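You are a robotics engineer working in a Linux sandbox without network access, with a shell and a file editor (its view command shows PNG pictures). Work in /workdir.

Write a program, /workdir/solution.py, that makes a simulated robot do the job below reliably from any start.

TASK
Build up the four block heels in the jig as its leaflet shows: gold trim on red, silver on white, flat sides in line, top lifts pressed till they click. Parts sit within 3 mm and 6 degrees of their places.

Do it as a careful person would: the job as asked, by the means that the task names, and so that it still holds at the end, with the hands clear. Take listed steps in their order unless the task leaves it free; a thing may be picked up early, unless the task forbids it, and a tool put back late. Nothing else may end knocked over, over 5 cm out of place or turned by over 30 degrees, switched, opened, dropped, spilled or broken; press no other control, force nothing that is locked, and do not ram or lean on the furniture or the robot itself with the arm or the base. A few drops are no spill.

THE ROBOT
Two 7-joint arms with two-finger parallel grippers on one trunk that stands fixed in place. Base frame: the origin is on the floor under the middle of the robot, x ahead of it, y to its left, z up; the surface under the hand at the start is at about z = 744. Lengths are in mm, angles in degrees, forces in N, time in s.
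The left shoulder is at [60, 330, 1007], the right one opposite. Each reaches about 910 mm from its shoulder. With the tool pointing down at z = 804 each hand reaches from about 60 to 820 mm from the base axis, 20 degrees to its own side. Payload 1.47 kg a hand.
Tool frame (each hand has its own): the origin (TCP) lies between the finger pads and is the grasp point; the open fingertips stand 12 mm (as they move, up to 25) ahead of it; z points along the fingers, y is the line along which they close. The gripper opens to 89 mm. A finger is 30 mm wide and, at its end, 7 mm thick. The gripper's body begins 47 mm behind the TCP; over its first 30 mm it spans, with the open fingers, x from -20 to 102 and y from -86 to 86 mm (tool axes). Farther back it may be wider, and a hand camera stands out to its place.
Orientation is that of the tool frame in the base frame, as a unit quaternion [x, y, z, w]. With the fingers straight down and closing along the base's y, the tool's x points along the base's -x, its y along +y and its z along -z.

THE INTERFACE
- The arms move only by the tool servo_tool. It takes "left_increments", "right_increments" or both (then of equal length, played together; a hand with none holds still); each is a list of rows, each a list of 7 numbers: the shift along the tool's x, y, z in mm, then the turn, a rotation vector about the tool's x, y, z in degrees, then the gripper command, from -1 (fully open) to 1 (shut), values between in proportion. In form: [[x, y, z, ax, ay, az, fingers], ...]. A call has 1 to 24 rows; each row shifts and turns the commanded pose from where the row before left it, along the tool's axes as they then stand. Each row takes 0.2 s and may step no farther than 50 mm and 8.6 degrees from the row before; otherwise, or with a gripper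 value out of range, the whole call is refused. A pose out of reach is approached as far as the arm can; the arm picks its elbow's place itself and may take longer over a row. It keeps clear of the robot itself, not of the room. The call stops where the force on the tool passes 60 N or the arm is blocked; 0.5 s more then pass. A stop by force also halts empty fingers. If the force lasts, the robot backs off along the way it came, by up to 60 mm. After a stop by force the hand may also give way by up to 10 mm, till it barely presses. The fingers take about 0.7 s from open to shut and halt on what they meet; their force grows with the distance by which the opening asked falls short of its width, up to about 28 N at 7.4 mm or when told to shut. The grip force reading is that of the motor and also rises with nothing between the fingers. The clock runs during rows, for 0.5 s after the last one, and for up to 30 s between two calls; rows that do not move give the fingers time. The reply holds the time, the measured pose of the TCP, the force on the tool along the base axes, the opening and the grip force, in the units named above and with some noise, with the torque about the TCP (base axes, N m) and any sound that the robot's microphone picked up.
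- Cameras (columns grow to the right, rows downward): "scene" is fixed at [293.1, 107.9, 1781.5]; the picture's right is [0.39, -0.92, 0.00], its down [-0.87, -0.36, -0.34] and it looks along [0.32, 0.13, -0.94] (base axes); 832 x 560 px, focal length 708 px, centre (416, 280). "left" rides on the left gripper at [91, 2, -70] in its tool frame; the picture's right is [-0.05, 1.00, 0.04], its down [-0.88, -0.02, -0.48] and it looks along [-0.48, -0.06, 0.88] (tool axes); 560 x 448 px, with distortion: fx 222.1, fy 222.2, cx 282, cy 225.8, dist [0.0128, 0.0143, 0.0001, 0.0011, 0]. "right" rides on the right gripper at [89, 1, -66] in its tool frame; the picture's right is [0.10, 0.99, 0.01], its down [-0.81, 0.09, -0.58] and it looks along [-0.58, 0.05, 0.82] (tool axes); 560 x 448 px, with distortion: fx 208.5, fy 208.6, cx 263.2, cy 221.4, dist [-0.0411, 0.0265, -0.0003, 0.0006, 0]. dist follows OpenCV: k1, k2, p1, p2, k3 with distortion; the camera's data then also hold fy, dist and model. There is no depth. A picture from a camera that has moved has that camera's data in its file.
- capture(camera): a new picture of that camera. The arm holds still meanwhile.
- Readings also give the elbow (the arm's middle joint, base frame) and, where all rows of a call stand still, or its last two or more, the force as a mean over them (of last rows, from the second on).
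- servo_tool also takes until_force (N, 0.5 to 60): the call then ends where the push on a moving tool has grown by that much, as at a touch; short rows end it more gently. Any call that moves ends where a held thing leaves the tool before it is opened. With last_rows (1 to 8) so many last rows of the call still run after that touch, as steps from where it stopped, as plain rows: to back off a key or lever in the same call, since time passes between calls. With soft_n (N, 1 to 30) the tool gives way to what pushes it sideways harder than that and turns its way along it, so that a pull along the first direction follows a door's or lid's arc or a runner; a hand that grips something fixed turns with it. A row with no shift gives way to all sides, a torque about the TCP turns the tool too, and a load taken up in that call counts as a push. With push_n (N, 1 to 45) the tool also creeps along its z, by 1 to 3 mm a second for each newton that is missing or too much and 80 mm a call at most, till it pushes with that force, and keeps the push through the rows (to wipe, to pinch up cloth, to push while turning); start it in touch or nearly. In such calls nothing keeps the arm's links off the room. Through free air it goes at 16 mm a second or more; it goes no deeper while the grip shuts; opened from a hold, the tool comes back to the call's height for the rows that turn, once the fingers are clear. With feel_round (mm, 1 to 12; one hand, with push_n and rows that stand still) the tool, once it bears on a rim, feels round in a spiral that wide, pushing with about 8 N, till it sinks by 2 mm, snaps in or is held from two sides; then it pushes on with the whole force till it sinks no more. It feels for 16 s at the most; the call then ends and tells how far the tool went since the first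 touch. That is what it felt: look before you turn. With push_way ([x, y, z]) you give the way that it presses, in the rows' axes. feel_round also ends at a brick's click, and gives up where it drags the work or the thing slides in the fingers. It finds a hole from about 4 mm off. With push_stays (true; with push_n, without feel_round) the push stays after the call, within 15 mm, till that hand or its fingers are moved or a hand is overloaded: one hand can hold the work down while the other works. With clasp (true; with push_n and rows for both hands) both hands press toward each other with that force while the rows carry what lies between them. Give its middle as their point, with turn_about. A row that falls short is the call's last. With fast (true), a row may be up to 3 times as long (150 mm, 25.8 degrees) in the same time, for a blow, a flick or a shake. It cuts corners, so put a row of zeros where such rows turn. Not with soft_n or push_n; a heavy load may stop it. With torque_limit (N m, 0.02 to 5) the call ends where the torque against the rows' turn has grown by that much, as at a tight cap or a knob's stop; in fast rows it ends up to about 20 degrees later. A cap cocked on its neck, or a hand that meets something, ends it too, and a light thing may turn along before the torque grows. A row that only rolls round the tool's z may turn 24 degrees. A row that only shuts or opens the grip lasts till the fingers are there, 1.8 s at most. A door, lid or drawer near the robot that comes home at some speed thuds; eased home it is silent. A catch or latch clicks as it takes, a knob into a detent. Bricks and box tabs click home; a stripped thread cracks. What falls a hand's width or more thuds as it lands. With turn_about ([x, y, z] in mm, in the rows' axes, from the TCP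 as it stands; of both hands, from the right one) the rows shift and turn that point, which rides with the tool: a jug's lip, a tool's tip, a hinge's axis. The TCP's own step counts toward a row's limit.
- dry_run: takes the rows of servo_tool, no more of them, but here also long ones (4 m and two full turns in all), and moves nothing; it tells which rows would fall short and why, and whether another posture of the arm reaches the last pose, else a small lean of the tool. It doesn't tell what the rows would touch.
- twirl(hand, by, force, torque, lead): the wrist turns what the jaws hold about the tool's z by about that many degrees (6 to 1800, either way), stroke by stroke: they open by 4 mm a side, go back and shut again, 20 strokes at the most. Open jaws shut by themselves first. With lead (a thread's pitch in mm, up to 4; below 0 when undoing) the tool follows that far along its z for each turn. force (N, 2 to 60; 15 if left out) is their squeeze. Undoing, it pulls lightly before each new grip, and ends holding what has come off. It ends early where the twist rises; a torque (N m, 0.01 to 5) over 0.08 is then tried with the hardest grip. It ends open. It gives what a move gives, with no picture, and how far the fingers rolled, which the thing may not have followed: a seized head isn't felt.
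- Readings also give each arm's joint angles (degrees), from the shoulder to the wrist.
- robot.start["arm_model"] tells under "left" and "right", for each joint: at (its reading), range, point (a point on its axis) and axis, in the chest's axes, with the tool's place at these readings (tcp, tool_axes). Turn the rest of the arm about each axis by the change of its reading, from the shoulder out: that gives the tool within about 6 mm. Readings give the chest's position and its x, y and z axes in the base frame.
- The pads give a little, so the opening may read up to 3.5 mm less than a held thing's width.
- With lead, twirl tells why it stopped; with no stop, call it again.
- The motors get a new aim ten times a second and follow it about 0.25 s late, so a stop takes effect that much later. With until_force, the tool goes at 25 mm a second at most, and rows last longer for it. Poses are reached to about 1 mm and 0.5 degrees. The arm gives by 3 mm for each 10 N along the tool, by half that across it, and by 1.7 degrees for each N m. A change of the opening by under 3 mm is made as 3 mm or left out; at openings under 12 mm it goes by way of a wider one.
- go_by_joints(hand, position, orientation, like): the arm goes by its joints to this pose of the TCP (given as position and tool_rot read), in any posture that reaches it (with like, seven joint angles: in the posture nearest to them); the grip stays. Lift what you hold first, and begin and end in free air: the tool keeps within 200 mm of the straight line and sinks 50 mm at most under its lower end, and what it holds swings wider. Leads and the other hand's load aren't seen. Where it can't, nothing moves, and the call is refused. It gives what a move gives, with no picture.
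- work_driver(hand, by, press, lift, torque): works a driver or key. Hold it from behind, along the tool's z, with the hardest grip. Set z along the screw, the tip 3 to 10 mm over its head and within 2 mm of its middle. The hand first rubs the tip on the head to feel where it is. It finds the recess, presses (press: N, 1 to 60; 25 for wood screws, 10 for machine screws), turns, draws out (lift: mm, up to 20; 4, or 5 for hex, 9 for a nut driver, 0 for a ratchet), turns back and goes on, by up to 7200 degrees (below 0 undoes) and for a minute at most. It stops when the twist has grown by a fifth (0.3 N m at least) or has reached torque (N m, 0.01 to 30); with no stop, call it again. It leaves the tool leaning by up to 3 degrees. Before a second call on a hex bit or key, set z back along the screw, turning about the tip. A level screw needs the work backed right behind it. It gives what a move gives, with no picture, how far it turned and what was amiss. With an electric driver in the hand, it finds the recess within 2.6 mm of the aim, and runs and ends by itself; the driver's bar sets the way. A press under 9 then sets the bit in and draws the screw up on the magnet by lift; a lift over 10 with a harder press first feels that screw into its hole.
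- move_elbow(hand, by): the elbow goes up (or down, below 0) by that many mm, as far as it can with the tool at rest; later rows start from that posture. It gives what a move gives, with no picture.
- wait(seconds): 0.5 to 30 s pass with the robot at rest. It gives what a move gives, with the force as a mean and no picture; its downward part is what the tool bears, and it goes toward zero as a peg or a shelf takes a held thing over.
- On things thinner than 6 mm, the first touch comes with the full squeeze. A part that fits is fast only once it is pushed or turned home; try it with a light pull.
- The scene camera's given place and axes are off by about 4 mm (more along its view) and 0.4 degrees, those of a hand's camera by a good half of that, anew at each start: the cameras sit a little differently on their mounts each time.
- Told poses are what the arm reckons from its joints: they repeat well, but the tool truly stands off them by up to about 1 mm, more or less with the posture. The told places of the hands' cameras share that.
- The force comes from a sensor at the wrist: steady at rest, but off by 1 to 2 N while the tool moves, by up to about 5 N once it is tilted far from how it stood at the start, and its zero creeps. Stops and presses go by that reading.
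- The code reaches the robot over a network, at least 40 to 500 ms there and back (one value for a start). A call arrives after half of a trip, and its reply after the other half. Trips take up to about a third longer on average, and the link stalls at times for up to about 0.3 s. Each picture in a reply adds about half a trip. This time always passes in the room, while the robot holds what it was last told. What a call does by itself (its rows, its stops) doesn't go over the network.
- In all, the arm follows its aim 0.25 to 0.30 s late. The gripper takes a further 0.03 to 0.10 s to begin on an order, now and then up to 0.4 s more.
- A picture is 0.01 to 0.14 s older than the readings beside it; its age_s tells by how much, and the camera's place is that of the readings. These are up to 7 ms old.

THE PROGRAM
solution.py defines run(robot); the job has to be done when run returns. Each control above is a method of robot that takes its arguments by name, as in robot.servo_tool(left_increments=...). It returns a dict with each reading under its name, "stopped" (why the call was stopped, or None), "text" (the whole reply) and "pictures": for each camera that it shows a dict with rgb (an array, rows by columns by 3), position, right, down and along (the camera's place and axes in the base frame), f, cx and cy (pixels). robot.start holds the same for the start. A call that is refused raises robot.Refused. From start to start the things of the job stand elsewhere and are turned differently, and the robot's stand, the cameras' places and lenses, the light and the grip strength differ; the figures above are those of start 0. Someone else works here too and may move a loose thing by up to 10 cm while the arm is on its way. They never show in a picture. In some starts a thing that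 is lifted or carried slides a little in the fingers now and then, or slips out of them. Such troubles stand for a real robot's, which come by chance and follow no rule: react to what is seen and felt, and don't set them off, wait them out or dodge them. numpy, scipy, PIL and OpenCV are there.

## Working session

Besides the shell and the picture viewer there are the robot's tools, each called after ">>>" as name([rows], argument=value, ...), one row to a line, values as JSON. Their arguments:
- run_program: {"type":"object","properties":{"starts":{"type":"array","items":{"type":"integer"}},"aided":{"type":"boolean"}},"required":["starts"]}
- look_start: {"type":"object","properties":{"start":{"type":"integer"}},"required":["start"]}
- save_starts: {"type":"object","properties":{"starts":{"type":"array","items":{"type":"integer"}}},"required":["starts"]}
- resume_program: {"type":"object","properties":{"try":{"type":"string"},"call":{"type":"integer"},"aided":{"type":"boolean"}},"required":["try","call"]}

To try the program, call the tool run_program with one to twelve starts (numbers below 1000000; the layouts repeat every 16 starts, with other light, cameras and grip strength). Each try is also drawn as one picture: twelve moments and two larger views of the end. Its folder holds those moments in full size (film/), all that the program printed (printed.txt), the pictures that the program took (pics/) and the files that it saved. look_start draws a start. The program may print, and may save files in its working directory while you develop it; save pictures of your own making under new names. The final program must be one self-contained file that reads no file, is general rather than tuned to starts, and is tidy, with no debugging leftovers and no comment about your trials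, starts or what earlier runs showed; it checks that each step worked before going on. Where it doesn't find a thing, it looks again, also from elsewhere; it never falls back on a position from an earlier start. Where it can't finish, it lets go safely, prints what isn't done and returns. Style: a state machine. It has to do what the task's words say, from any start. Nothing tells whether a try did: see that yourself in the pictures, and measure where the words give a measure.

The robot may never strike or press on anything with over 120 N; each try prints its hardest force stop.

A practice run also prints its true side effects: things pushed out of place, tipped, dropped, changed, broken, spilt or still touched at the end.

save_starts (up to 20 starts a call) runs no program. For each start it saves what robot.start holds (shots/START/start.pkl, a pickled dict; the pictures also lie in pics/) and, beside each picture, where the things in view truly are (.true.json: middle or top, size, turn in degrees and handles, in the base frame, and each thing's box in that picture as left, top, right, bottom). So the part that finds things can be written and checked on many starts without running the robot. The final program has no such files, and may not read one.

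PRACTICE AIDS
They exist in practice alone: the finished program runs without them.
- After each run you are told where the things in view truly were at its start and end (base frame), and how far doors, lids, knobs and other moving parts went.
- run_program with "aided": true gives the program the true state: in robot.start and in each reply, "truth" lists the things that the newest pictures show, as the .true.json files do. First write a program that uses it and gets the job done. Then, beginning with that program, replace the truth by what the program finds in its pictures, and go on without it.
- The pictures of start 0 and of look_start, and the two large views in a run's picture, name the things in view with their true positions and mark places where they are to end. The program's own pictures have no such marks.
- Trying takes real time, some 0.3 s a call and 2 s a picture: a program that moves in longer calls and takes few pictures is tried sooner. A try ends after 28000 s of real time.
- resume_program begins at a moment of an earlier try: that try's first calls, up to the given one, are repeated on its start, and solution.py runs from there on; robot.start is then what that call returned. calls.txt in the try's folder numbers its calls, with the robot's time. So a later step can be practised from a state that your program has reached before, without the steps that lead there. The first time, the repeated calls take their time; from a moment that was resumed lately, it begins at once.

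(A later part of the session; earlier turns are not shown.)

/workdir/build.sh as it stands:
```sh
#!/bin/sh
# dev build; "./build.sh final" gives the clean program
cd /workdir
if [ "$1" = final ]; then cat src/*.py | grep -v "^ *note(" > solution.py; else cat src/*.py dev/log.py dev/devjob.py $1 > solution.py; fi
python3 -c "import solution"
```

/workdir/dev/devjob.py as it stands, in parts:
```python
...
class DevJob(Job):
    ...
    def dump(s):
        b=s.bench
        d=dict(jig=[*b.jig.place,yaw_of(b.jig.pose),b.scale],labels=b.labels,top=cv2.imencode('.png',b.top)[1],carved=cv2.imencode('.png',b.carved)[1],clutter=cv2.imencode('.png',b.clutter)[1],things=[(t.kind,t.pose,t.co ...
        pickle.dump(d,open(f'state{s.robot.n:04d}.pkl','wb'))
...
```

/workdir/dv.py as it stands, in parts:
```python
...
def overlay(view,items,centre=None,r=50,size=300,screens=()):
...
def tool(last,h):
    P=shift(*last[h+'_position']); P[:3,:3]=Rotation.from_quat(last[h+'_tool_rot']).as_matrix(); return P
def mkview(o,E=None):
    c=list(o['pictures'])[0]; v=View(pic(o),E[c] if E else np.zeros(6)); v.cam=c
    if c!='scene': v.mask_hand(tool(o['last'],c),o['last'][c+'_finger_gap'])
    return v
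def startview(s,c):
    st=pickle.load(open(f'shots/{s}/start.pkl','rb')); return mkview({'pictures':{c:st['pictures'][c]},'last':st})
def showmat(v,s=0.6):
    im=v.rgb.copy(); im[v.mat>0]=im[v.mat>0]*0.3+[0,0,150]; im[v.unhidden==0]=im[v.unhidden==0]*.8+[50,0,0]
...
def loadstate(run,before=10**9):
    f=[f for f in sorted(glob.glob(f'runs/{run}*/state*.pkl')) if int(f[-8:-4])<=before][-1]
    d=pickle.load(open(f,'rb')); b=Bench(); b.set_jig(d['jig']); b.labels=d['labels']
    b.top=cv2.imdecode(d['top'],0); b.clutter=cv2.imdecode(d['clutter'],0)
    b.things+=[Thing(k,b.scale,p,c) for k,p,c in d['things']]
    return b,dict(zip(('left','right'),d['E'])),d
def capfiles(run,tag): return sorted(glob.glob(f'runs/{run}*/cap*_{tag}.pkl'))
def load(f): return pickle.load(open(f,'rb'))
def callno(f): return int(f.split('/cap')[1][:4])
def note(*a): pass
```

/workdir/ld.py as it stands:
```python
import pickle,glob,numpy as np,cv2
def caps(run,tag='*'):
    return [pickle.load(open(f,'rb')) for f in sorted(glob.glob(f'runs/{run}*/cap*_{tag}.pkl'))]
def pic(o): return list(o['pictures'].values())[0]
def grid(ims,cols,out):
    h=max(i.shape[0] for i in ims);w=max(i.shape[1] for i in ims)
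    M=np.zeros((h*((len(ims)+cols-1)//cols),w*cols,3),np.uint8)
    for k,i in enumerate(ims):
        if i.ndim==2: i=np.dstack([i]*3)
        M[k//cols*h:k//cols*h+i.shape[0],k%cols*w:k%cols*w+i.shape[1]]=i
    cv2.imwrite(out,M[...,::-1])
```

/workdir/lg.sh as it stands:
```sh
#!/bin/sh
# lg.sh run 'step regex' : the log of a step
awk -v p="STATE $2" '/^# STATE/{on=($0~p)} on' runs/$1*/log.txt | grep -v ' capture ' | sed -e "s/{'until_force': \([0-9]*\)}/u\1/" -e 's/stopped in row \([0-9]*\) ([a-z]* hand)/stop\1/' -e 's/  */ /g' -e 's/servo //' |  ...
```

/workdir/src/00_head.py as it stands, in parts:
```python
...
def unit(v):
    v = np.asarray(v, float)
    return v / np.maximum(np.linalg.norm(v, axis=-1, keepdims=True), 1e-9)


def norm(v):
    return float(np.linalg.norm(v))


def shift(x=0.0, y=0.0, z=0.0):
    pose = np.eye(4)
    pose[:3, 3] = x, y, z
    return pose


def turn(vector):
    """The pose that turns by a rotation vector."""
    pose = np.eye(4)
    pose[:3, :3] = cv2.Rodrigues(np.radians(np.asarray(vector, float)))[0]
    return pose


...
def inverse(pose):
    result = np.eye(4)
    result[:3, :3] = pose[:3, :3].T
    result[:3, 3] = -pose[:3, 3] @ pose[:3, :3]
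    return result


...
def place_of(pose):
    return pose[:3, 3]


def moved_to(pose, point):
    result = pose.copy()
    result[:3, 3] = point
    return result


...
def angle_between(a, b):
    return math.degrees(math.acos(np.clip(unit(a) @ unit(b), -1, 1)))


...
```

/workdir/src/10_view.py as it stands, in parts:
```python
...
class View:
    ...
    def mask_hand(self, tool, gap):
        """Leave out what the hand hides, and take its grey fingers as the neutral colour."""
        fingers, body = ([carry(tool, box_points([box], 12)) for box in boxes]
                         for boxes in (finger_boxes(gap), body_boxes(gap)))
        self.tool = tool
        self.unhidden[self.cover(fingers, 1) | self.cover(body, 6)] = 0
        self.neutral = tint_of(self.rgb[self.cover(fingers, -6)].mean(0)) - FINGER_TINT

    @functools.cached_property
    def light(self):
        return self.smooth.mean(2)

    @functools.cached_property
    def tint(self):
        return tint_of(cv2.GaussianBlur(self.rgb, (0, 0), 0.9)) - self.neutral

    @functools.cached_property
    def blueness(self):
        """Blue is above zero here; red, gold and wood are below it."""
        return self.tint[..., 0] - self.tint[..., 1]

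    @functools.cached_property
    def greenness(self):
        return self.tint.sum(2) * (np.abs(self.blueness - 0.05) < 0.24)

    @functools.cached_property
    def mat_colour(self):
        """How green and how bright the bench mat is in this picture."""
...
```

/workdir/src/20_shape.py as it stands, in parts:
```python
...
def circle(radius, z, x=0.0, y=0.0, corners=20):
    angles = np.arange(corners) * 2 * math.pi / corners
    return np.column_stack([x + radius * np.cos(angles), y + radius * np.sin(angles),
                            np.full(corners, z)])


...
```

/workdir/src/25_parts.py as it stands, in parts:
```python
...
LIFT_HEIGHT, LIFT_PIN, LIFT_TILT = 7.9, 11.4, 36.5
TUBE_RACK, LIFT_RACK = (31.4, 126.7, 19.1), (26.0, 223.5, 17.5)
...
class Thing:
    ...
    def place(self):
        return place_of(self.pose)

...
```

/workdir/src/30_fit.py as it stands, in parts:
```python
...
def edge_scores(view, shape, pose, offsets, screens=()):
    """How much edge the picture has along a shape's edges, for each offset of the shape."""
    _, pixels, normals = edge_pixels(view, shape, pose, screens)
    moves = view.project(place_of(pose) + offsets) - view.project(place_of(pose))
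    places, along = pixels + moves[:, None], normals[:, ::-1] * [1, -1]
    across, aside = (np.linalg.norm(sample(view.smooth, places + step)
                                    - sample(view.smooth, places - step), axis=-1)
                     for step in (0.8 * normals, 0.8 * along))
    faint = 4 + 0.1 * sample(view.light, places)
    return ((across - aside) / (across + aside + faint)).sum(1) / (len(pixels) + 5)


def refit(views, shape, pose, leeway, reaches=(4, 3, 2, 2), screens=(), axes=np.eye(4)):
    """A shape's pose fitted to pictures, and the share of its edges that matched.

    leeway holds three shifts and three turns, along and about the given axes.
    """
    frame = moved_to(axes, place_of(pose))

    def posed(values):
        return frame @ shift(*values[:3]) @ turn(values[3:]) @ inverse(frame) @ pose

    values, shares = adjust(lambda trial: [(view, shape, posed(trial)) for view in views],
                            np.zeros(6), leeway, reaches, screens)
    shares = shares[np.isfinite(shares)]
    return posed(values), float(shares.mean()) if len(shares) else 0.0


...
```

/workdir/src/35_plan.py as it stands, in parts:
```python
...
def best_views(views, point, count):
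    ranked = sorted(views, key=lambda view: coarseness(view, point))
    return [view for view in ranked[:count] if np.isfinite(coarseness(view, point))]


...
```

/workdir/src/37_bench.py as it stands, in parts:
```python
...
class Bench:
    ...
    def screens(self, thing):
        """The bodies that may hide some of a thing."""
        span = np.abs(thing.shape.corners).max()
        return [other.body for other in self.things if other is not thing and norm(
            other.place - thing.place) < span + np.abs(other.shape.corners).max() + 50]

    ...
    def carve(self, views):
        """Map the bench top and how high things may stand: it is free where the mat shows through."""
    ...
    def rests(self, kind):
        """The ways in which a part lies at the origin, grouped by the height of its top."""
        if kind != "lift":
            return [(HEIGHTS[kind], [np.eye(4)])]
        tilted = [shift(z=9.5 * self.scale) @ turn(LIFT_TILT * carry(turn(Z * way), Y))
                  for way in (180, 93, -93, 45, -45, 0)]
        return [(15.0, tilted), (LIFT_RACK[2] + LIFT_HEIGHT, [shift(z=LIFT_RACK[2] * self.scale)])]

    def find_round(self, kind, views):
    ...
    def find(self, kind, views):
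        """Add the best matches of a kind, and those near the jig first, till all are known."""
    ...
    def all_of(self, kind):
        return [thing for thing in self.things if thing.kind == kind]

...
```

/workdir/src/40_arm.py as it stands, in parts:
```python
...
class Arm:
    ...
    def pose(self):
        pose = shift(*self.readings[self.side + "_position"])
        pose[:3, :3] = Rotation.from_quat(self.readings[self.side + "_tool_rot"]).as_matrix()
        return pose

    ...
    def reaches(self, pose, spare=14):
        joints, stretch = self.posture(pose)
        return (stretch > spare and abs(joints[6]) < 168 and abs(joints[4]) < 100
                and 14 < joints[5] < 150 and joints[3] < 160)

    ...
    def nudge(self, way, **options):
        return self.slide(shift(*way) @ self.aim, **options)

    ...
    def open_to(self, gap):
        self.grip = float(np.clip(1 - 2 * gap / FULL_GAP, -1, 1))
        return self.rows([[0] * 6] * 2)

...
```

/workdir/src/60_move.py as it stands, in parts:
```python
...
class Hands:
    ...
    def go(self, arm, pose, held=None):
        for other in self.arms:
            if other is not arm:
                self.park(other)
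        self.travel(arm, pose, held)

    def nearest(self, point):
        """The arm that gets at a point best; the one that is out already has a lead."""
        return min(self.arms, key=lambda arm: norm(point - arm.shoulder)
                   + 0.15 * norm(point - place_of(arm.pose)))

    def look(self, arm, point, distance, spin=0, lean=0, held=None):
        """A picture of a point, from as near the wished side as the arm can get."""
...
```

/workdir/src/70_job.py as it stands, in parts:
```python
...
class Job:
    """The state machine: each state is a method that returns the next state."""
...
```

```bash
cd /workdir && ./lg.sh 019_start15 'lift 2' 150 | sed -n '14,42p'; ./lg.sh 018_start0 'lift 4' 130 | grep -E 'STATE|seen|error|snap' | tail -22
```

```text
# STATE lift 2 put_down call 497
498 888.0 go_by r p [696.6, -215.0, 836.9] F [0.4, 0.5, -0.5] gap 31.9 27.3 
499 893.4 r [-0.64 0.13 64. ] u4 p [697.1, -214.9, 776.2] F [0.8, 0.0, 0.2] gap 31.9 27.8 stop22: touch
500 894.8 r [0. 0. 0.] p [697.1, -214.9, 776.1] F [0.5, 0.0, -0.1] gap 46.8 0.1 
501 896.6 r [ 0.6 -0.12 -60. ] p [697.2, -215.3, 836.7] F [0.4, 0.1, -0.6] gap 46.8 0.1 
# seen lift share 0.86 moved [ 1.36 -0.29 0. ] turned [ 0.8 1.6 -0. ] true-est [-1.1 0.7 -0. ] yaw -0.2 tilt 36/35.4
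# STATE lift 2 choose call 502
# PLAN lift 2 left [ 706.36 -220.29 750.55] lean 35 0 yaw 0 final
# STATE lift 2 approach call 502
503 900.3 go_by r p [504.0, -613.9, 1001.2] F [0.1, 0.7, 0.0] gap 46.8 0.1 
504 903.0 go_by r p [151.4, -680.4, 1081.5] F [0.3, 0.6, -0.2] gap 46.8 0.0 
505 906.0 go_by l p [679.0, 537.9, 1021.4] F [-0.3, 0.2, 0.3] gap 50.4 0.0 
506 908.9 go_by l p [692.4, -209.9, 834.7] F [0.8, -0.4, 0.3] gap 50.4 0.1 
507 911.1 l [0. 0. 0.] p [692.1, -211.5, 834.6] F [0.9, -0.5, 0.6] gap 39.3 0.0 
# seen lift share 0.98 moved [-0.65 0.45 0. ] turned [-0.3 -0.3 0.1] true-est [-0.5 0.3 -0. ] yaw -0.3 tilt 36/35.8
509 914.2 l [-19.49 -0.28 25.56] u5 p [689.9, -211.4, 802.5] F [0.9, -0.6, 0.5] gap 39.3 0.1 
# seen lift share 0.96 moved [-0.13 0.12 0.01] turned [ 0.2 -0.1 0.1] true-est [-0.4 0.2 -0. ] yaw -0.3 tilt 36/35.8
511 916.2 l [-7.97 -0.36 11.49] u5 p [690.9, -211.3, 788.3] F [1.0, -0.3, 0.3] gap 39.3 0.0 
512 917.6 l [-5.33 -0.08 7.25] u5 p [691.3, -211.5, 779.2] F [1.1, -0.4, 0.3] gap 39.3 0.0 
513 919.0 l [-3.18 -0.06 3.87] u5 p [690.3, -211.0, 773.9] F [0.6, -0.4, 0.3] gap 39.3 0.0 
# STATE lift 2 grip call 513
514 920.6 l [0. 0. 0.] p [690.1, -211.0, 774.8] F [-0.2, -0.8, 1.7] gap 0.0 20.6 
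515 922.2 l [0. 0. 0.] p [690.5, -210.9, 774.3] F [0.9, -0.4, 0.2] gap 39.9 0.1 
# TROUBLE lift 2 grip the fingers did not get the part
# STATE lift 2 recover call 515
516 924.8 l [ 26.3 0.17 -36.51] p [690.1, -210.2, 820.2] F [1.1, -0.4, -0.1] gap 39.9 0.0 
# STATE lift 2 search call 516
517 927.2 go_by l p [677.9, 542.5, 1014.7] F [0.0, -0.2, 0.4] gap 39.9 0.0 
518 929.3 go_by l p [149.7, 679.8, 1081.7] F [0.3, 0.0, 0.4] gap 39.9 0.0 
# STATE lift 4 insert call 498
# STATE lift 4 release call 502
# STATE lift 4 check call 504
# seen lift share 0.85 moved [-0.2 -0.09 0. ] turned [-0. -0. 0.5] true-est [-3.9 70.6 -0.3] yaw -1.8 tilt 0/0.0
# error [ 0.34 -0.3 0. ] 0.5061508592371915
# STATE lift 4 press call 505
515 771.3 l [-0.74 0.13 2.5 ] p [603.2, 160.1, 839.5] F [-1.9, -0.4, 21.7] gap 0.0 21.8 heard: snap
# STATE lift 4 check call 518
# seen lift share 0.67 moved [ 2.8 -1.31 -0. ] turned [ 0. 0. -6.4] true-est [-6.7 71.9 -0.3] yaw 4.6 tilt 0/0.0
# error [ 3.08 -1.72 0. ] 5.910972555126847
# STATE lift 4 straighten call 519
# STATE lift 4 release call 526
# STATE lift 4 check call 528
# seen lift share 0.82 moved [-2.06 1.6 -0. ] turned [ 0. -0. 5.9] true-est [-4.6 70.3 -0.3] yaw -7.2 tilt 0/0.0
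# error [ 1.09 -0.04 -0. ] 5.923250589259317
# STATE lift 4 straighten call 529
# STATE lift 4 release call 536
# STATE lift 4 check call 538
# seen lift share 0.84 moved [ 0.09 0.11 -0. ] turned [ 0. -0. 0.1] true-est [-4.7 70.2 -0.3] yaw -1.4 tilt 0/0.0
# error [ 1.18 0.07 -0. ] 0.10958850221179442
# STATE lift 4 choose call 539
# STATE lift 4 finish call 539
```

```bash
cd /workdir
cat > dev/drop.py <<'EOF'


# data gathering: drop each part on its way, look, and go on with the next one
class DevJob(DevJob):
    def __init__(s, robot):
        s.rng=np.random.default_rng(int(sum(robot.start['left_position'])*10))
        super().__init__(robot)
    def carry_over(s):
        arm,part=s.arm,s.part
        if part.kind not in DROP: return Job.carry_over(s)
        over=s.step.fit.mouth+(50 if part.kind in('heel','keeper') else 30)
        end=shift(z=over)@s.goal@inverse(arm.hold); f=s.rng.choice([0.3,0.55,0.8,1.0])
        p=place_of(arm.pose)*(1-f)+place_of(end)*f; p[2]=end[2,3]+s.rng.uniform(0,20)*(f<1); way=unit(place_of(end-arm.pose)*(1,1,0))*(40 if f<1 else 4)
        T=moved_to(end,p-way)
        if not arm.reaches(T): T=shift(*-way)@end
        s.hands.go(arm,T,part)
        arm.nudge(way/2,stride=20); arm.grip=-1.; arm.nudge(way*1.5,stride=20); arm.open_to(0)
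        part.pose=shift(*-way)@arm.pose@arm.hold; arm.hold=None; arm.nudge(Z*40)
        s.bench.things.remove(part); s.dump(); s.robot.tag=f'{s.step}'.replace(' ','')+'-drop'
        point=np.append(part.place[:2],s.bench.level); a=s.hands.nearest(point)
        views=[s.hands.look(a,point,170,spin) for spin in(-100,0,100)]
        s.robot.note('! dropped',f); note('lost',views); s.step.done=True
        return s.choose
EOF
echo 'DROP=("tube","trim","lift")' > r.py; ./build.sh "dev/drop.py r.py"
```

```text
(no output)
```

>>> run_program(starts=[5,11,6], aided=true)

```text
start 5: the program ran to its end; ended at 764 s after 470 calls; force stops 0; side effects: hf trim1 was dropped, not set down; picture: runs/020_start5/film.png
truly, at the start (base frame, mm): keeper bar middle [707.0, -72.0, 743.0], turned -98.0 degrees; red block heel middle [514.0, -232.0, 759.0], turned -106.0 degrees; steel heel tube middle [704.0, 249.0, 759.0], turned 160.0 degrees; gold trim plate middle [756.0, -306.0, 741.0], turned -172.0 degrees; red block heel middle [434.0, 73.0, 759.0], turned 72.0 degrees; steel heel tube middle [722.0, 224.0, 759.0], turned -146.0 degrees; gold trim plate middle [768.0, 342.0, 741.0], turned -42.0 degrees; white block heel middle [521.0, 266.0, 759.0], turned -57.0 degrees; steel heel tube middle [739.0, 199.0, 759.0], turned 168.0 degrees; silver trim plate middle [535.0, 360.0, 741.0], turned -121.0 degrees; white block heel middle [423.0, -139.0, 759.0], turned -172.0 degrees; steel heel tube middle [757.0, 174.0, 759.0], turned -108.0 degrees; silver trim plate middle [539.0, -348.0, 741.0], turned 64.0 degrees; top lift middle [667.0, 293.0, 745.0], turned 107.0 degrees; top lift middle [496.0, -56.0, 745.0], turned 27.0 degrees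; top lift middle [659.0, -279.0, 745.0], turned 150.0 degrees
truly, at the end (base frame, mm): keeper bar middle [593.0, 19.0, 755.0], turned -92.0 degrees; red block heel middle [627.0, 52.0, 770.0], turned -92.0 degrees; steel heel tube middle [679.0, 228.0, 741.0], turned 16.0 degrees; gold trim plate middle [730.0, -219.0, 754.0], turned -32.0 degrees; red block heel middle [629.0, 121.0, 770.0], turned -92.0 degrees; steel heel tube middle [706.0, 84.0, 741.0], turned 45.0 degrees; gold trim plate middle [739.0, 289.0, 741.0], turned -21.0 degrees; white block heel middle [624.0, -17.0, 770.0], turned -88.0 degrees; silver trim plate middle [625.0, -17.0, 796.0], turned -97.0 degrees; white block heel middle [622.0, -85.0, 770.0], turned -93.0 degrees; steel heel tube middle [712.0, -22.0, 741.0], turned 92.0 degrees; silver trim plate middle [554.0, -293.0, 753.0], turned 172.0 degrees; top lift middle [669.0, 236.0, 745.0], turned -148.0 degrees; top lift middle [627.0, 52.0, 799.0], turned -94.0 degrees; top lift middle [412.0, -209.0, 747.0], turned 169.0 degrees; top lift middle [780.0, -167.0, 745.0], turned -59.0 degrees
All four heels are built up.

start 11: the program ran to its end; ended at 689 s after 437 calls; force stops 0; side effects: hf tube1 was dropped, not set down; picture: runs/020_start11/film.png
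truly, at the start (base frame, mm): keeper bar middle [653.0, 373.0, 753.0], turned -89.0 degrees; red block heel middle [725.0, 687.0, 768.0], turned -127.0 degrees; steel heel tube middle [736.0, 535.0, 769.0], turned -173.0 degrees; gold trim plate middle [365.0, 669.0, 750.0], turned -150.0 degrees; red block heel middle [346.0, 481.0, 768.0], turned -132.0 degrees; steel heel tube middle [729.0, 504.0, 769.0], turned 2.0 degrees; gold trim plate middle [606.0, 155.0, 750.0], turned -116.0 degrees; white block heel middle [440.0, 399.0, 768.0], turned -96.0 degrees; steel heel tube middle [722.0, 473.0, 769.0], turned -135.0 degrees; silver trim plate middle [760.0, -6.0, 750.0], turned 180.0 degrees; white block heel middle [576.0, 102.0, 768.0], turned 69.0 degrees; steel heel tube middle [715.0, 443.0, 769.0], turned -132.0 degrees; silver trim plate middle [484.0, 608.0, 750.0], turned -95.0 degrees; top lift middle [544.0, 716.0, 755.0], turned -111.0 degrees; top lift middle [675.0, 154.0, 755.0], turned -121.0 degrees; top lift middle [435.0, 197.0, 755.0], turned 4.0 degrees
truly, at the end (base frame, mm): keeper bar middle [533.0, 362.0, 764.0], turned 95.0 degrees; red block heel middle [557.0, 470.0, 780.0], turned -86.0 degrees; steel heel tube middle [609.0, 490.0, 764.0], turned 150.0 degrees; gold trim plate middle [415.0, 617.0, 750.0], turned -99.0 degrees; red block heel middle [563.0, 400.0, 780.0], turned -86.0 degrees; steel heel tube middle [693.0, 483.0, 764.0], turned 14.0 degrees; gold trim plate middle [702.0, 341.0, 750.0], turned 103.0 degrees; white block heel middle [569.0, 328.0, 780.0], turned -85.0 degrees; steel heel tube middle [685.0, 441.0, 764.0], turned -101.0 degrees; silver trim plate middle [580.0, 34.0, 750.0], turned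 68.0 degrees; white block heel middle [574.0, 257.0, 780.0], turned -84.0 degrees; steel heel tube middle [686.0, 402.0, 764.0], turned -161.0 degrees; silver trim plate middle [493.0, 399.0, 758.0], turned -76.0 degrees; top lift middle [531.0, 707.0, 755.0], turned 28.0 degrees; top lift middle [578.0, 186.0, 766.0], turned -124.0 degrees; top lift middle [362.0, 258.0, 756.0], turned -59.0 degrees
All four heels are built up.

start 6: the program ran to its end; ended at 828 s after 489 calls; force stops 0; side effects: hf tube0 was dropped, not set down; picture: runs/020_start6/film.png
truly, at the start (base frame, mm): keeper bar middle [661.0, 94.0, 740.0], turned -94.0 degrees; red block heel middle [428.0, 204.0, 755.0], turned -167.0 degrees; steel heel tube middle [734.0, 200.0, 756.0], turned 133.0 degrees; gold trim plate middle [550.0, 229.0, 737.0], turned 99.0 degrees; red block heel middle [503.0, -319.0, 755.0], turned -41.0 degrees; steel heel tube middle [728.0, 170.0, 756.0], turned -19.0 degrees; gold trim plate middle [655.0, -141.0, 737.0], turned 35.0 degrees; white block heel middle [461.0, -166.0, 755.0], turned -103.0 degrees; steel heel tube middle [721.0, 139.0, 756.0], turned -35.0 degrees; silver trim plate middle [536.0, -251.0, 737.0], turned 13.0 degrees; white block heel middle [615.0, 332.0, 755.0], turned 14.0 degrees; steel heel tube middle [715.0, 109.0, 756.0], turned -131.0 degrees; silver trim plate middle [302.0, 268.0, 737.0], turned 134.0 degrees; top lift middle [737.0, -257.0, 742.0], turned 75.0 degrees; top lift middle [543.0, -163.0, 742.0], turned -32.0 degrees; top lift middle [446.0, -23.0, 742.0], turned -82.0 degrees
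truly, at the end (base frame, mm): keeper bar middle [540.0, 28.0, 752.0], turned -87.0 degrees; red block heel middle [568.0, 134.0, 767.0], turned -88.0 degrees; steel heel tube middle [704.0, 187.0, 751.0], turned 158.0 degrees; gold trim plate middle [569.0, 224.0, 737.0], turned -93.0 degrees; red block heel middle [570.0, 65.0, 767.0], turned -89.0 degrees; steel heel tube middle [652.0, 121.0, 751.0], turned -31.0 degrees; gold trim plate middle [690.0, -145.0, 737.0], turned -22.0 degrees; white block heel middle [577.0, -74.0, 767.0], turned -88.0 degrees; steel heel tube middle [575.0, -5.0, 779.0], turned -44.0 degrees; silver trim plate middle [566.0, -213.0, 737.0], turned -86.0 degrees; white block heel middle [574.0, -5.0, 767.0], turned -87.0 degrees; steel heel tube middle [660.0, -10.0, 737.0], turned 175.0 degrees; silver trim plate middle [444.0, 140.0, 737.0], turned -95.0 degrees; top lift middle [498.0, -22.0, 743.0], turned -177.0 degrees; top lift middle [282.0, -226.0, 742.0], turned -39.0 degrees; top lift middle [323.0, -38.0, 743.0], turned -53.0 degrees
All four heels are built up.
```

```bash
cd /workdir && ./build.sh; cat > t.py <<'EOF'
from dv import *
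N={'tube':'tube','trim':'trim','lift':'lift','heel':'block heel','keeper':'keeper'}
ims=[]
for run in sorted(glob.glob('runs/020_*')):
    fs=capfiles(run[5:],'*-drop')
    for k in range(0,len(fs),3):
        o=[load(f) for f in fs[k:k+3]]; tag=fs[k].split('_')[-1][:-9]; kind=tag[:4]
        b,E,d=loadstate(run[5:],callno(fs[k])); vs=[mkview(x,E) for x in o]
        T={tuple(t['centre']):t for x in o for t in x['truth'] if N[kind] in t['name']}.values()
        known=[t.place for t in b.all_of(kind)]; p=vs[1].tool[:3,3]+vs[1].tool[:3,2]*170
        T=[t for t in T if all(norm((t['centre']-q)[:2])>9 for q in known)]
        T.sort(key=lambda t:norm((t['centre']-p)[:2]))
        print(run[9:],tag,[(round(norm((t['centre']-p)[:2])),round(t['centre'][2]-b.level),t['tilt']) for t in T[:2]])
        c=T[0]['centre'] if T else p
        im=overlay(vs[1],[],c,55,150); cv2.putText(im,tag,(2,12),0,.4,(255,255,0)); ims.append(im)
cv2.imwrite('v/a.png',np.vstack([np.hstack(ims[i:i+9]) for i in range(0,36,9)])[...,::-1])
EOF
python3 t.py
```

```text
start11 tube1 [(17, 19, 0)]
start11 tube2 [(17, 19, 0), (73, 19, 0)]
start11 tube3 [(14, 19, 0), (56, 19, 0)]
start11 tube4 [(21, 19, 0), (56, 19, 0)]
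start11 trim1 [(11, 5, 0)]
start11 trim2 [(130, 5, 180), (368, 5, 0)]
start11 trim3 [(61, 13, 150), (156, 5, 180)]
start11 trim4 [(151, 5, 180), (163, 13, 150)]
start11 lift1 [(187, 10, 36)]
start11 lift2 [(88, 11, 180)]
start11 lift3 [(135, 11, 180), (147, 11, 180)]
start11 lift4 [(45, 21, 148), (234, 11, 180)]
start5 tube1 [(15, 17, 0)]
start5 tube2 [(61, 4, 90), (144, 17, 0)]
start5 tube3 [(1, 45, 0), (130, 4, 90)]
start5 tube4 [(29, 45, 0), (64, 4, 90)]
start5 trim1 [(19, 4, 0)]
start5 trim2 [(26, 17, 90), (486, 4, 0)]
start5 trim3 [(2, 59, 0), (228, 17, 90)]
start5 trim4 [(26, 16, 90), (173, 17, 90)]
start5 lift1 [(122, 8, 36)]
start5 lift2 [(1, 62, 0), (189, 8, 36)]
start5 lift3 [(119, 62, 0), (300, 8, 36)]
start5 lift4 [(157, 8, 36), (173, 62, 0)]
start6 tube1 [(21, 17, 0)]
start6 tube2 [(15, 17, 0), (98, 17, 0)]
start6 tube3 [(1, 45, 0), (147, 17, 0)]
start6 tube4 [(19, 28, 0), (45, 45, 0)]
start6 trim1 [(27, 3, 0)]
start6 trim2 [(142, 3, 0), (256, 3, 0)]
start6 trim3 [(23, 3, 0), (157, 3, 0)]
start6 trim4 [(23, 3, 0), (151, 3, 0)]
start6 lift1 [(160, 9, 180)]
start6 lift2 [(230, 9, 180), (288, 8, 36)]
start6 lift3 [(79, 9, 180), (254, 9, 180)]
start6 lift4 [(146, 9, 180), (291, 9, 180)]
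```

View /workdir/v/a.png

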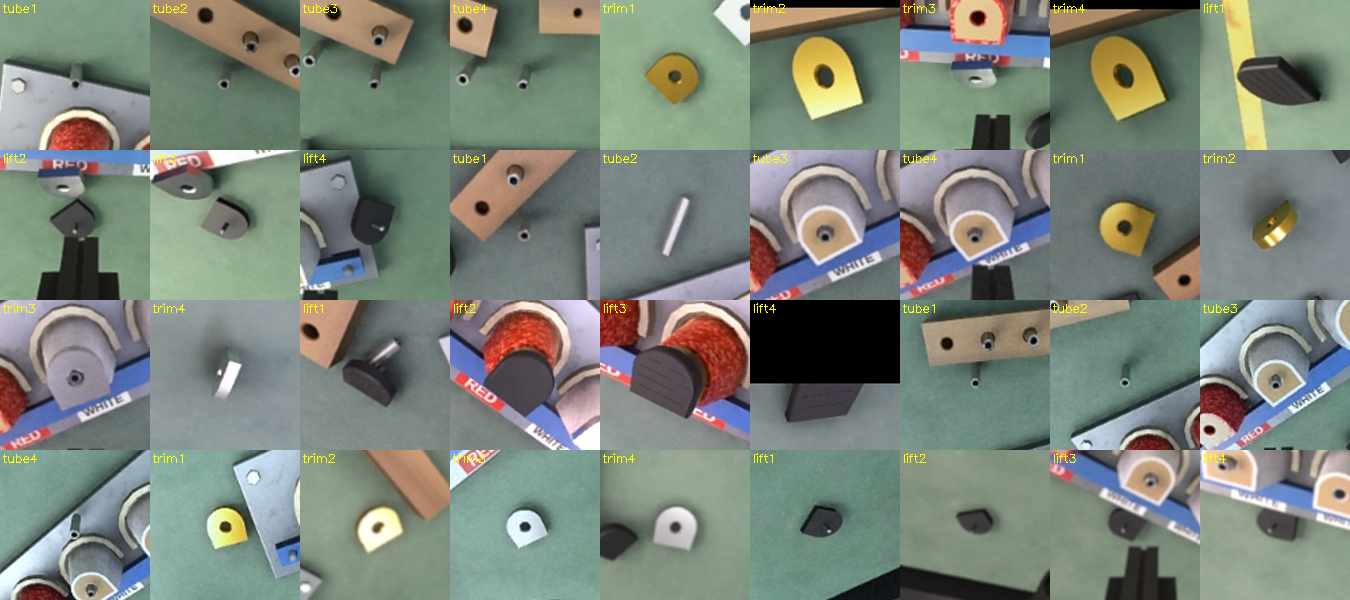

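```bash
cd /workdir && cp -r src src_019 && python3 - <<'EOF'
p='src/10_view.py'; s=open(p).read()
s=s.replace('''    @functools.cached_property
    def tint(self):''','''    @functools.cached_property
    def edge_maps(self):
        """For each of some directions, how much more the picture changes along it than across."""
        pixels = np.indices(self.size).T
        across = np.array([np.linalg.norm(sample(self.smooth, pixels + step)
                                          - sample(self.smooth, pixels - step), axis=-1)
                           for step in circle(0.8, 0, corners=2 * DIRECTIONS)[:DIRECTIONS, :2]])
        aside = np.roll(across, DIRECTIONS // 2, 0)
        return (across - aside) / (across + aside + 4 + 0.1 * self.light)

    @functools.cached_property
    def tint(self):''').replace('''pictures

def sample''','''pictures

DIRECTIONS = 16


def sample''')
open(p,'w').write(s)
p='src/30_fit.py'; s=open(p).read()
old=s[s.index("    places, along = pixels + moves"):s.index("def refit")]
s=s.replace(old,'''    places = np.clip(np.float32(pixels) + np.float32(moves[:, None]), 0, np.float32(view.size - 1))
    ways = np.round(np.arctan2(normals[:, 1], normals[:, 0]) * DIRECTIONS / math.pi) % DIRECTIONS
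    places[..., 1] += ways * view.size[1]
    return sample(view.edge_maps.reshape(-1, view.size[0]), places).sum(1) / (len(pixels) + 5)


''')
open(p,'w').write(s)
EOF
cat dev/findtest.py; cat > dev/drops.py <<'EOF'
from dv import *
N={'tube':'tube','trim':'trim','lift':'lift','heel':'block heel','keep':'keeper'}
def cases(pattern):
    for run in sorted(glob.glob(f'runs/{pattern}*')):
        fs=capfiles(run[5:],'*-drop')
        for k in range(0,len(fs),3):
            o=[load(f) for f in fs[k:k+3]]; tag=fs[k].split('_')[-1][:-9]; kind=tag[:4]
            b,E,d=loadstate(run[5:],callno(fs[k])); vs=[mkview(x,E) for x in o]
            b.carved=cv2.imdecode(d['carved'],0)
            T={tuple(t['centre']):t for x in o for t in x['truth'] if N[kind] in t['name']}.values()
            known=[t.place for t in b.all_of(kind)]; p=vs[1].tool[:3,3]+vs[1].tool[:3,2]*170
            T=[t for t in T if all(norm((t['centre']-q)[:2])>9 for q in known)]
            T.sort(key=lambda t:norm((t['centre']-p)[:2]))
            yield run[5:],tag,{'keep':'keeper'}.get(kind,kind),b,vs,p,T
def first(run):
    f=sorted(glob.glob(f'runs/{run}/state*.pkl'))[0]; b,E,d=loadstate(run+'/..//'+run,int(f[-8:-4])) if 0 else loadstate(run,int(f[-8:-4]))
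    b.carved=cv2.imdecode(d['carved'],0)
    return b,[mkview(load(c),E) for c in sorted(glob.glob(f'runs/{run}/cap*.pkl')) if callno(c)<=int(f[-8:-4])]
EOF
sed -i "s#glob.glob(f'runs/{run}\*/state\*.pkl')#glob.glob(f'runs/{run}/state*.pkl')#; s#glob.glob(f'runs/{run}\*/cap\*_{tag}.pkl')#glob.glob(f'runs/{run}/cap*_{tag}.pkl')#" dv.py; grep -n "glob.glob(f'runs" dv.py; du -sh runs; df -h /workdir | tail -1
```

```text
import dv,sys
from dv import *
dv.SURE_SCORE=0.15; dv.SURE_SHARE=0.45
N={'heel':'block heel','keeper':'keeper','trim':'trim','lift':'top lift'}
for run in sys.argv[1:]:
    b,E,d=loadstate(run,60); b.things=b.things[:1]
    cs=caps(run,'heel1-survey')+caps(run,'heel1-measure_jig'); vs=[mkview(o,E) for o in cs]
    truth=[t for o in cs for t in o['truth']]; b.carve(vs); t0=time.time(); out=''
    for kind in ("tube rack","lift rack","keeper","heel","trim","lift"):
        ms=b.find(kind,vs,4 if kind in('heel','trim','lift') else 1); T,F={},[(0,0)]
        for sc,th in ms:
            sh=refit(best_views(vs,th.place,5),th.shape,th.pose,(.01,)*6,(2,),b.screens(th) if th in b.things else ())[1]
            tt=[tuple(np.round(np.array(t['centre'][:2])/8)) for t in truth if N.get(kind,kind) in t['name'] and norm(np.array(t['centre'][:2])-th.place[:2])<14]
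            if tt: T[tt[0]]=max(T.get(tt[0],(0,0)),(sc,sh))
            else: F.append((sc,sh))
        if T: out+=f" | {kind[:6]} {len(T)} {min(v[0] for v in T.values()):.2f}/{min(v[1] for v in T.values()):.2f} F {max(F)[0]:.2f}/{max(F)[1]:.2f}"
    print(run,out,f'{time.time()-t0:.0f}s',flush=True)
30:    f=[f for f in sorted(glob.glob(f'runs/{run}/state*.pkl')) if int(f[-8:-4])<=before][-1]
35:def capfiles(run,tag): return sorted(glob.glob(f'runs/{run}/cap*_{tag}.pkl'))
2.8G	runs
/dev/vda        252G  4.5G   77G   6% /
```

```bash
cd /workdir && python3 - <<'EOF'
p='src/37_bench.py'; s=open(p).read()
s=s.replace('''        return [(15.0, tilted), (LIFT_RACK[2] + LIFT_HEIGHT, [shift(z=LIFT_RACK[2] * self.scale)])]
''','''        racked = shift(z=LIFT_RACK[2] * self.scale)
        overturned = shift(z=LIFT_HEIGHT * self.scale) @ turn(180 * X)
        return [(15.0, tilted), (LIFT_RACK[2] + LIFT_HEIGHT, [racked]), (LIFT_HEIGHT, [overturned])]
''')
open(p,'w').write(s)
EOF
cat > dev/findtest.py <<'EOF'
import dv,sys
from dev.drops import *
N={'heel':'block heel','keeper':'keeper','trim':'trim','lift':'top lift'}
dv.SURE_SCORE=0.15; dv.SURE_SHARE=0.5
for run in sys.argv[1:]:
    b,vs=first(run); known=b.things; b.things=b.things[:1]; b.carve(vs); t0=time.time(); out=''
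    match=b.match
    for kind in ("tube rack","lift rack","keeper","heel","trim","lift"):
        ms=[]
        def spy(*a,**k):
            m=match(*a,**k)
            if m: ms.append((m[0],refit(best_views(vs,m[1].place,5),m[1].shape,m[1].pose,(.01,)*6,(2,),b.screens(m[1]))[1],m[1]))
            return m if m and m[0]>0.3 else None
        b.match=spy; b.find(kind,vs); T,F={},[(0,0)]
        for sc,sh,th in ms:
            tt=[k for k in known if k.kind==kind and norm(k.place-th.place)<22]
            if tt: T[id(tt[0])]=max(T.get(id(tt[0]),(0,0,0)),(sc,sh,angle_between(tt[0].pose[:3,2],th.pose[:3,2])))
            else: F.append((sc,sh))
        out+=f" | {kind[:6]} {len(T)} {min([v[0] for v in T.values()]+[9]):.2f}/{min([v[1] for v in T.values()]+[9]):.2f}{'!' if max([v[2] for v in T.values()]+[0])>15 else ''} F {max(F)[0]:.2f}/{max(F)[1]:.2f}".replace('0.','.')
    print(run[9:],out,f'{time.time()-t0:.0f}s',flush=True)
EOF
ls runs | tr '\n' ' '; (python3 -m dev.findtest 018_start0 017_start1 017_start2 016_start3 018_start4 020_start5 020_start6 017_start7 > v/f1.txt 2>&1 & python3 -m dev.findtest 018_start8 019_start9 019_start10 020_start11 019_start12 019_start13 019_start14 019_start15 > v/f2.txt 2>&1; wait); cat v/f1.txt v/f2.txt
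```

```text
002_start1 003_start0 006_start0 007_start0 008_start0 009_start0 010_start0 011_start0 011_start1 011_start2 011_start3 011_start4 011_start5 011_start6 011_start7 012_start3 012_start5 013_start3 014_start3 015_start3 016_start3 016_start5 017_start0 017_start1 017_start2 017_start6 017_start7 017_start9 018_start0 018_start10 018_start11 018_start4 018_start8 018_start9 019_start10 019_start12 019_start13 019_start14 019_start15 019_start9 020_start11 020_start5 020_start6 0  | tube r 1 .57/.98 F .34/.65 | lift r 1 .47/.88 F .33/.65 | keeper 1 .60/.80 F .34/.51 | heel 4 .48/.82 F .37/.61 | trim 4 .42/.78 F .31/.67 | lift 4 .46/.84 F .34/.62 31s
Traceback (most recent call last):
  File "/workdir/dev/findtest.py", line 6, in <module>
    b,vs=first(run); known=b.things; b.things=b.things[:1]; b.carve(vs); t0=time.time(); out=''
         ~~~~~^^^^^
  File "/workdir/dev/drops.py", line 17, in first
    b.carved=cv2.imdecode(d['carved'],0)
                          ~^^^^^^^^^^
KeyError: 'carved'
8  | tube r 1 .56/.83 F .42/.65 | lift r 1 .51/.86 F .39/.61 | keeper 1 .66/.97 F .40/.60 | heel 4 .41/.85 F .00/.00 | trim 4 .46/.81 F .15/.18 | lift 4 .50/.84 F .28/.58 31s
9  | tube r 1 .50/.85 F .00/.00 | lift r 0 9.00/9.00 F .00/.00 | keeper 1 .66/.92 F .38/.51 | heel 4 .50/.74 F .00/.00 | trim 4 .45/.67 F .22/.48 | lift 4 .46/.76 F .30/.61 33s
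10  | tube r 1 .58/.95 F .42/.69 | lift r 1 .63/.99 F .33/.63 | keeper 1 .67/.98 F .42/.63 | heel 4 .50/.86 F .18/.51 | trim 4 .46/.86 F .29/.53 | lift 4 .52/.93 F .28/.54 32s
11  | tube r 1 .53/.97 F .43/.69 | lift r 1 .62/1.00 F .43/.68 | keeper 1 .63/.96 F .38/.60 | heel 4 .49/.78 F .28/.60 | trim 4 .46/.83 F .27/.34 | lift 4 .46/.89 F .28/.57 32s
12  | tube r 1 .53/.97 F .00/.00 | lift r 1 .59/.94 F .00/.00 | keeper 1 .64/.93 F .42/.63 | heel 4 .43/.75 F .00/.00 | trim 4 .38/.66 F .21/.34 | lift 4 .44/.74 F .31/.50 34s
13  | tube r 1 .52/.89 F .38/.68 | lift r 1 .56/.76 F .00/.00 | keeper 1 .60/.81 F .38/.52 | heel 4 .47/.72 F .00/.00 | trim 4 .50/.80 F .00/.00 | lift 4 .44/.84 F .27/.57 34s
14  | tube r 1 .52/.96 F .46/.79 | lift r 1 .46/.69 F .00/.00 | keeper 1 .60/.92 F .39/.64 | heel 4 .48/.81 F .00/.00 | trim 4 .41/.77 F .27/.52 | lift 4 .45/.85 F .30/.45 32s
15  | tube r 1 .56/.99 F .38/.57 | lift r 1 .59/.90 F .00/.00 | keeper 1 .60/.78 F .39/.57 | heel 4 .43/.76 F .19/.52 | trim 4 .39/.78 F .24/.26 | lift 4 .48/.90 F .29/.61 35s
```

```bash
cd /workdir; sed -i "s/cv2.imdecode(d\['carved'\],0)/cv2.imdecode(d.get('carved',d['clutter']),0)/" dev/drops.py; (python3 -m dev.findtest 017_start1 017_start2 016_start3 018_start4 > v/f1.txt 2>&1 & python3 -m dev.findtest 020_start5 020_start6 017_start7 > v/f2.txt 2>&1; wait); cat v/f1.txt v/f2.txt | cut -c1-220
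```

```text
1  | tube r 1 .56/.99 F .35/.69 | lift r 1 .60/.96 F .43/.72 | keeper 1 .62/.97 F .43/.66 | heel 4 .39/.81 F .28/.51 | trim 3 .42/.78 F .46/.80 | lift 3 .47/.91 F .35/.59 36s
2  | tube r 1 .58/.97 F .42/.69 | lift r 1 .53/.88 F .26/.53 | keeper 1 .59/.82 F .33/.50 | heel 4 .53/.82 F .00/.00 | trim 4 .43/.79 F .21/.26 | lift 4 .42/.84 F .24/.63 36s
3  | tube r 1 .57/.98 F .41/.73 | lift r 1 .63/.94 F .38/.60 | keeper 1 .60/.89 F .39/.62 | heel 4 .44/.78 F .00/.00 | trim 4 .45/.83 F .20/.00 | lift 4 .46/.84 F .32/.56 33s
4  | tube r 1 .47/.75 F .33/.60 | lift r 1 .62/.77 F .35/.51 | keeper 1 .65/.77 F .00/.00 | heel 4 .49/.78 F .00/.00 | trim 4 .46/.74 F .00/.00 | lift 4 .55/.88 F .25/.52 31s
5  | tube r 1 .54/.96 F .51/.90 | lift r 1 .46/.79 F .27/.54 | keeper 1 .61/.83 F .37/.54 | heel 4 .51/.86 F .00/.00 | trim 4 .45/.72 F .45/.72 | lift 4 .51/.93 F .27/.52 32s
6  | tube r 1 .55/.98 F .34/.56 | lift r 1 .61/.98 F .34/.69 | keeper 1 .62/.95 F .33/.53 | heel 4 .47/.85 F .00/.00 | trim 4 .45/.81 F .00/.00 | lift 4 .43/.86 F .34/.63 36s
Traceback (most recent call last):
  File "/workdir/dev/findtest.py", line 14, in <module>
    b.match=spy; b.find(kind,vs); T,F={},[(0,0)]
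                 ~~~~~~^^^^^^^^^
  File "/workdir/src/37_bench.py", line 179, in find
    matches = self.find_round(kind, views)
  File "/workdir/src/37_bench.py", line 166, in find_round
    matches.append(self.match(kind, views, poses, reach))
                   ~~~~~~~~~~^^^^^^^^^^^^^^^^^^^^^^^^^^^
  File "/workdir/dev/findtest.py", line 12, in spy
    if m: ms.append((m[0],refit(best_views(vs,m[1].place,5),m[1].shape,m[1].pose,(.01,)*6,(2,),b.screens(m[1]))[1],m[1]))
                          ~~~~~^^^^^^^^^^^^^^^^^^^^^^^^^^^^^^^^^^^^^^^^^^^^^^^^^^^^^^^^^^^^^^^^^^^^^^^^^^^^^^^^
  File "/workdir/src/30_fit.py", line 92, in refit
    values, shares = adjust(lambda trial: [(view, shape, posed(trial)) for view in views],
                     ~~~~~~^^^^^^^^^^^^^^^^^^^^^^^^^^^^^^^^^^^^^^^^^^^^^^^^^^^^^^^^^^^^^^^
  File "/workdir/src/30_fit.py", line 56, in adjust
    slopes = np.column_stack([travel(values + step) / 1e-5 for step in np.diag(leeway) * 1e-5])
                              ~~~~~~^^^^^^^^^^^^^^^
  File "/workdir/src/30_fit.py", line 51, in travel
    return np.concatenate([
           ~~~~~~~~~~~~~~^^
ValueError: need at least one array to concatenate
```

```bash
cd /workdir && cat > t.py <<'EOF'
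import dv
from dev.drops import *
ims=[]
for run,kinds in (('020_start5',('tube rack','trim')),('017_start1',('lift',))):
    b,vs=first(run); known=b.things; b.things=b.things[:1]; b.carve(vs)
    dv.SURE_SHARE=0.55; dv.SURE_SCORE=0.3
    match=b.match
    for kind in kinds:
        ms=[]
        def spy(*a,**k):
            m=match(*a,**k)
            if m: ms.append(m)
            return m
        b.match=spy; b.find(kind,vs)
        for sc,th in ms:
            if not [k for k in known if k.kind==kind and norm(k.place-th.place)<22]:
                print(run,kind,round(sc,2),th.place,th.colour); ims+=[overlay(v,[th.body],th.place,70 if 'rack' in kind else 35,200) for v in best_views(vs,th.place,2)]
    print([t['centre'] for t in load(f'runs/{run}/start.pkl')['truth'] if 'lift' in t['name']],[t.place.round() for t in known if t.kind=='lift'])
ims+=[ims[0]*0]*(-len(ims)%6)
cv2.imwrite('v/a.png',np.vstack([np.hstack(ims[i:i+6]) for i in range(0,len(ims),6)])[...,::-1])
EOF
python3 t.py
```

```text
020_start5 tube rack 0.51 [771.51 718.64 736.82] None
[[667.0, 293.0, 745.0], [496.0, -56.0, 745.0], [659.0, -279.0, 745.0]] [array([495., -56., 747.]), array([ 659., -279.,  747.]), array([667., 294., 747.]), array([ 799., -242.,  746.])]
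017_start1 lift 0.31 [749.53 749.5  757.95] None
017_start1 lift 0.35 [583.73 443.78 755.81] None
017_start1 lift 0.54 [443.8  229.14 756.4 ] None
017_start1 lift 0.54 [485.96  64.26 755.97] None
017_start1 lift 0.46 [717.73 -16.45 756.31] None
[[739.0, 530.0, 755.0], [585.0, 443.0, 755.0], [616.0, 15.0, 755.0]] [array([740., 531., 758.]), array([593., -87., 758.]), array([616.,  16., 758.])]
```

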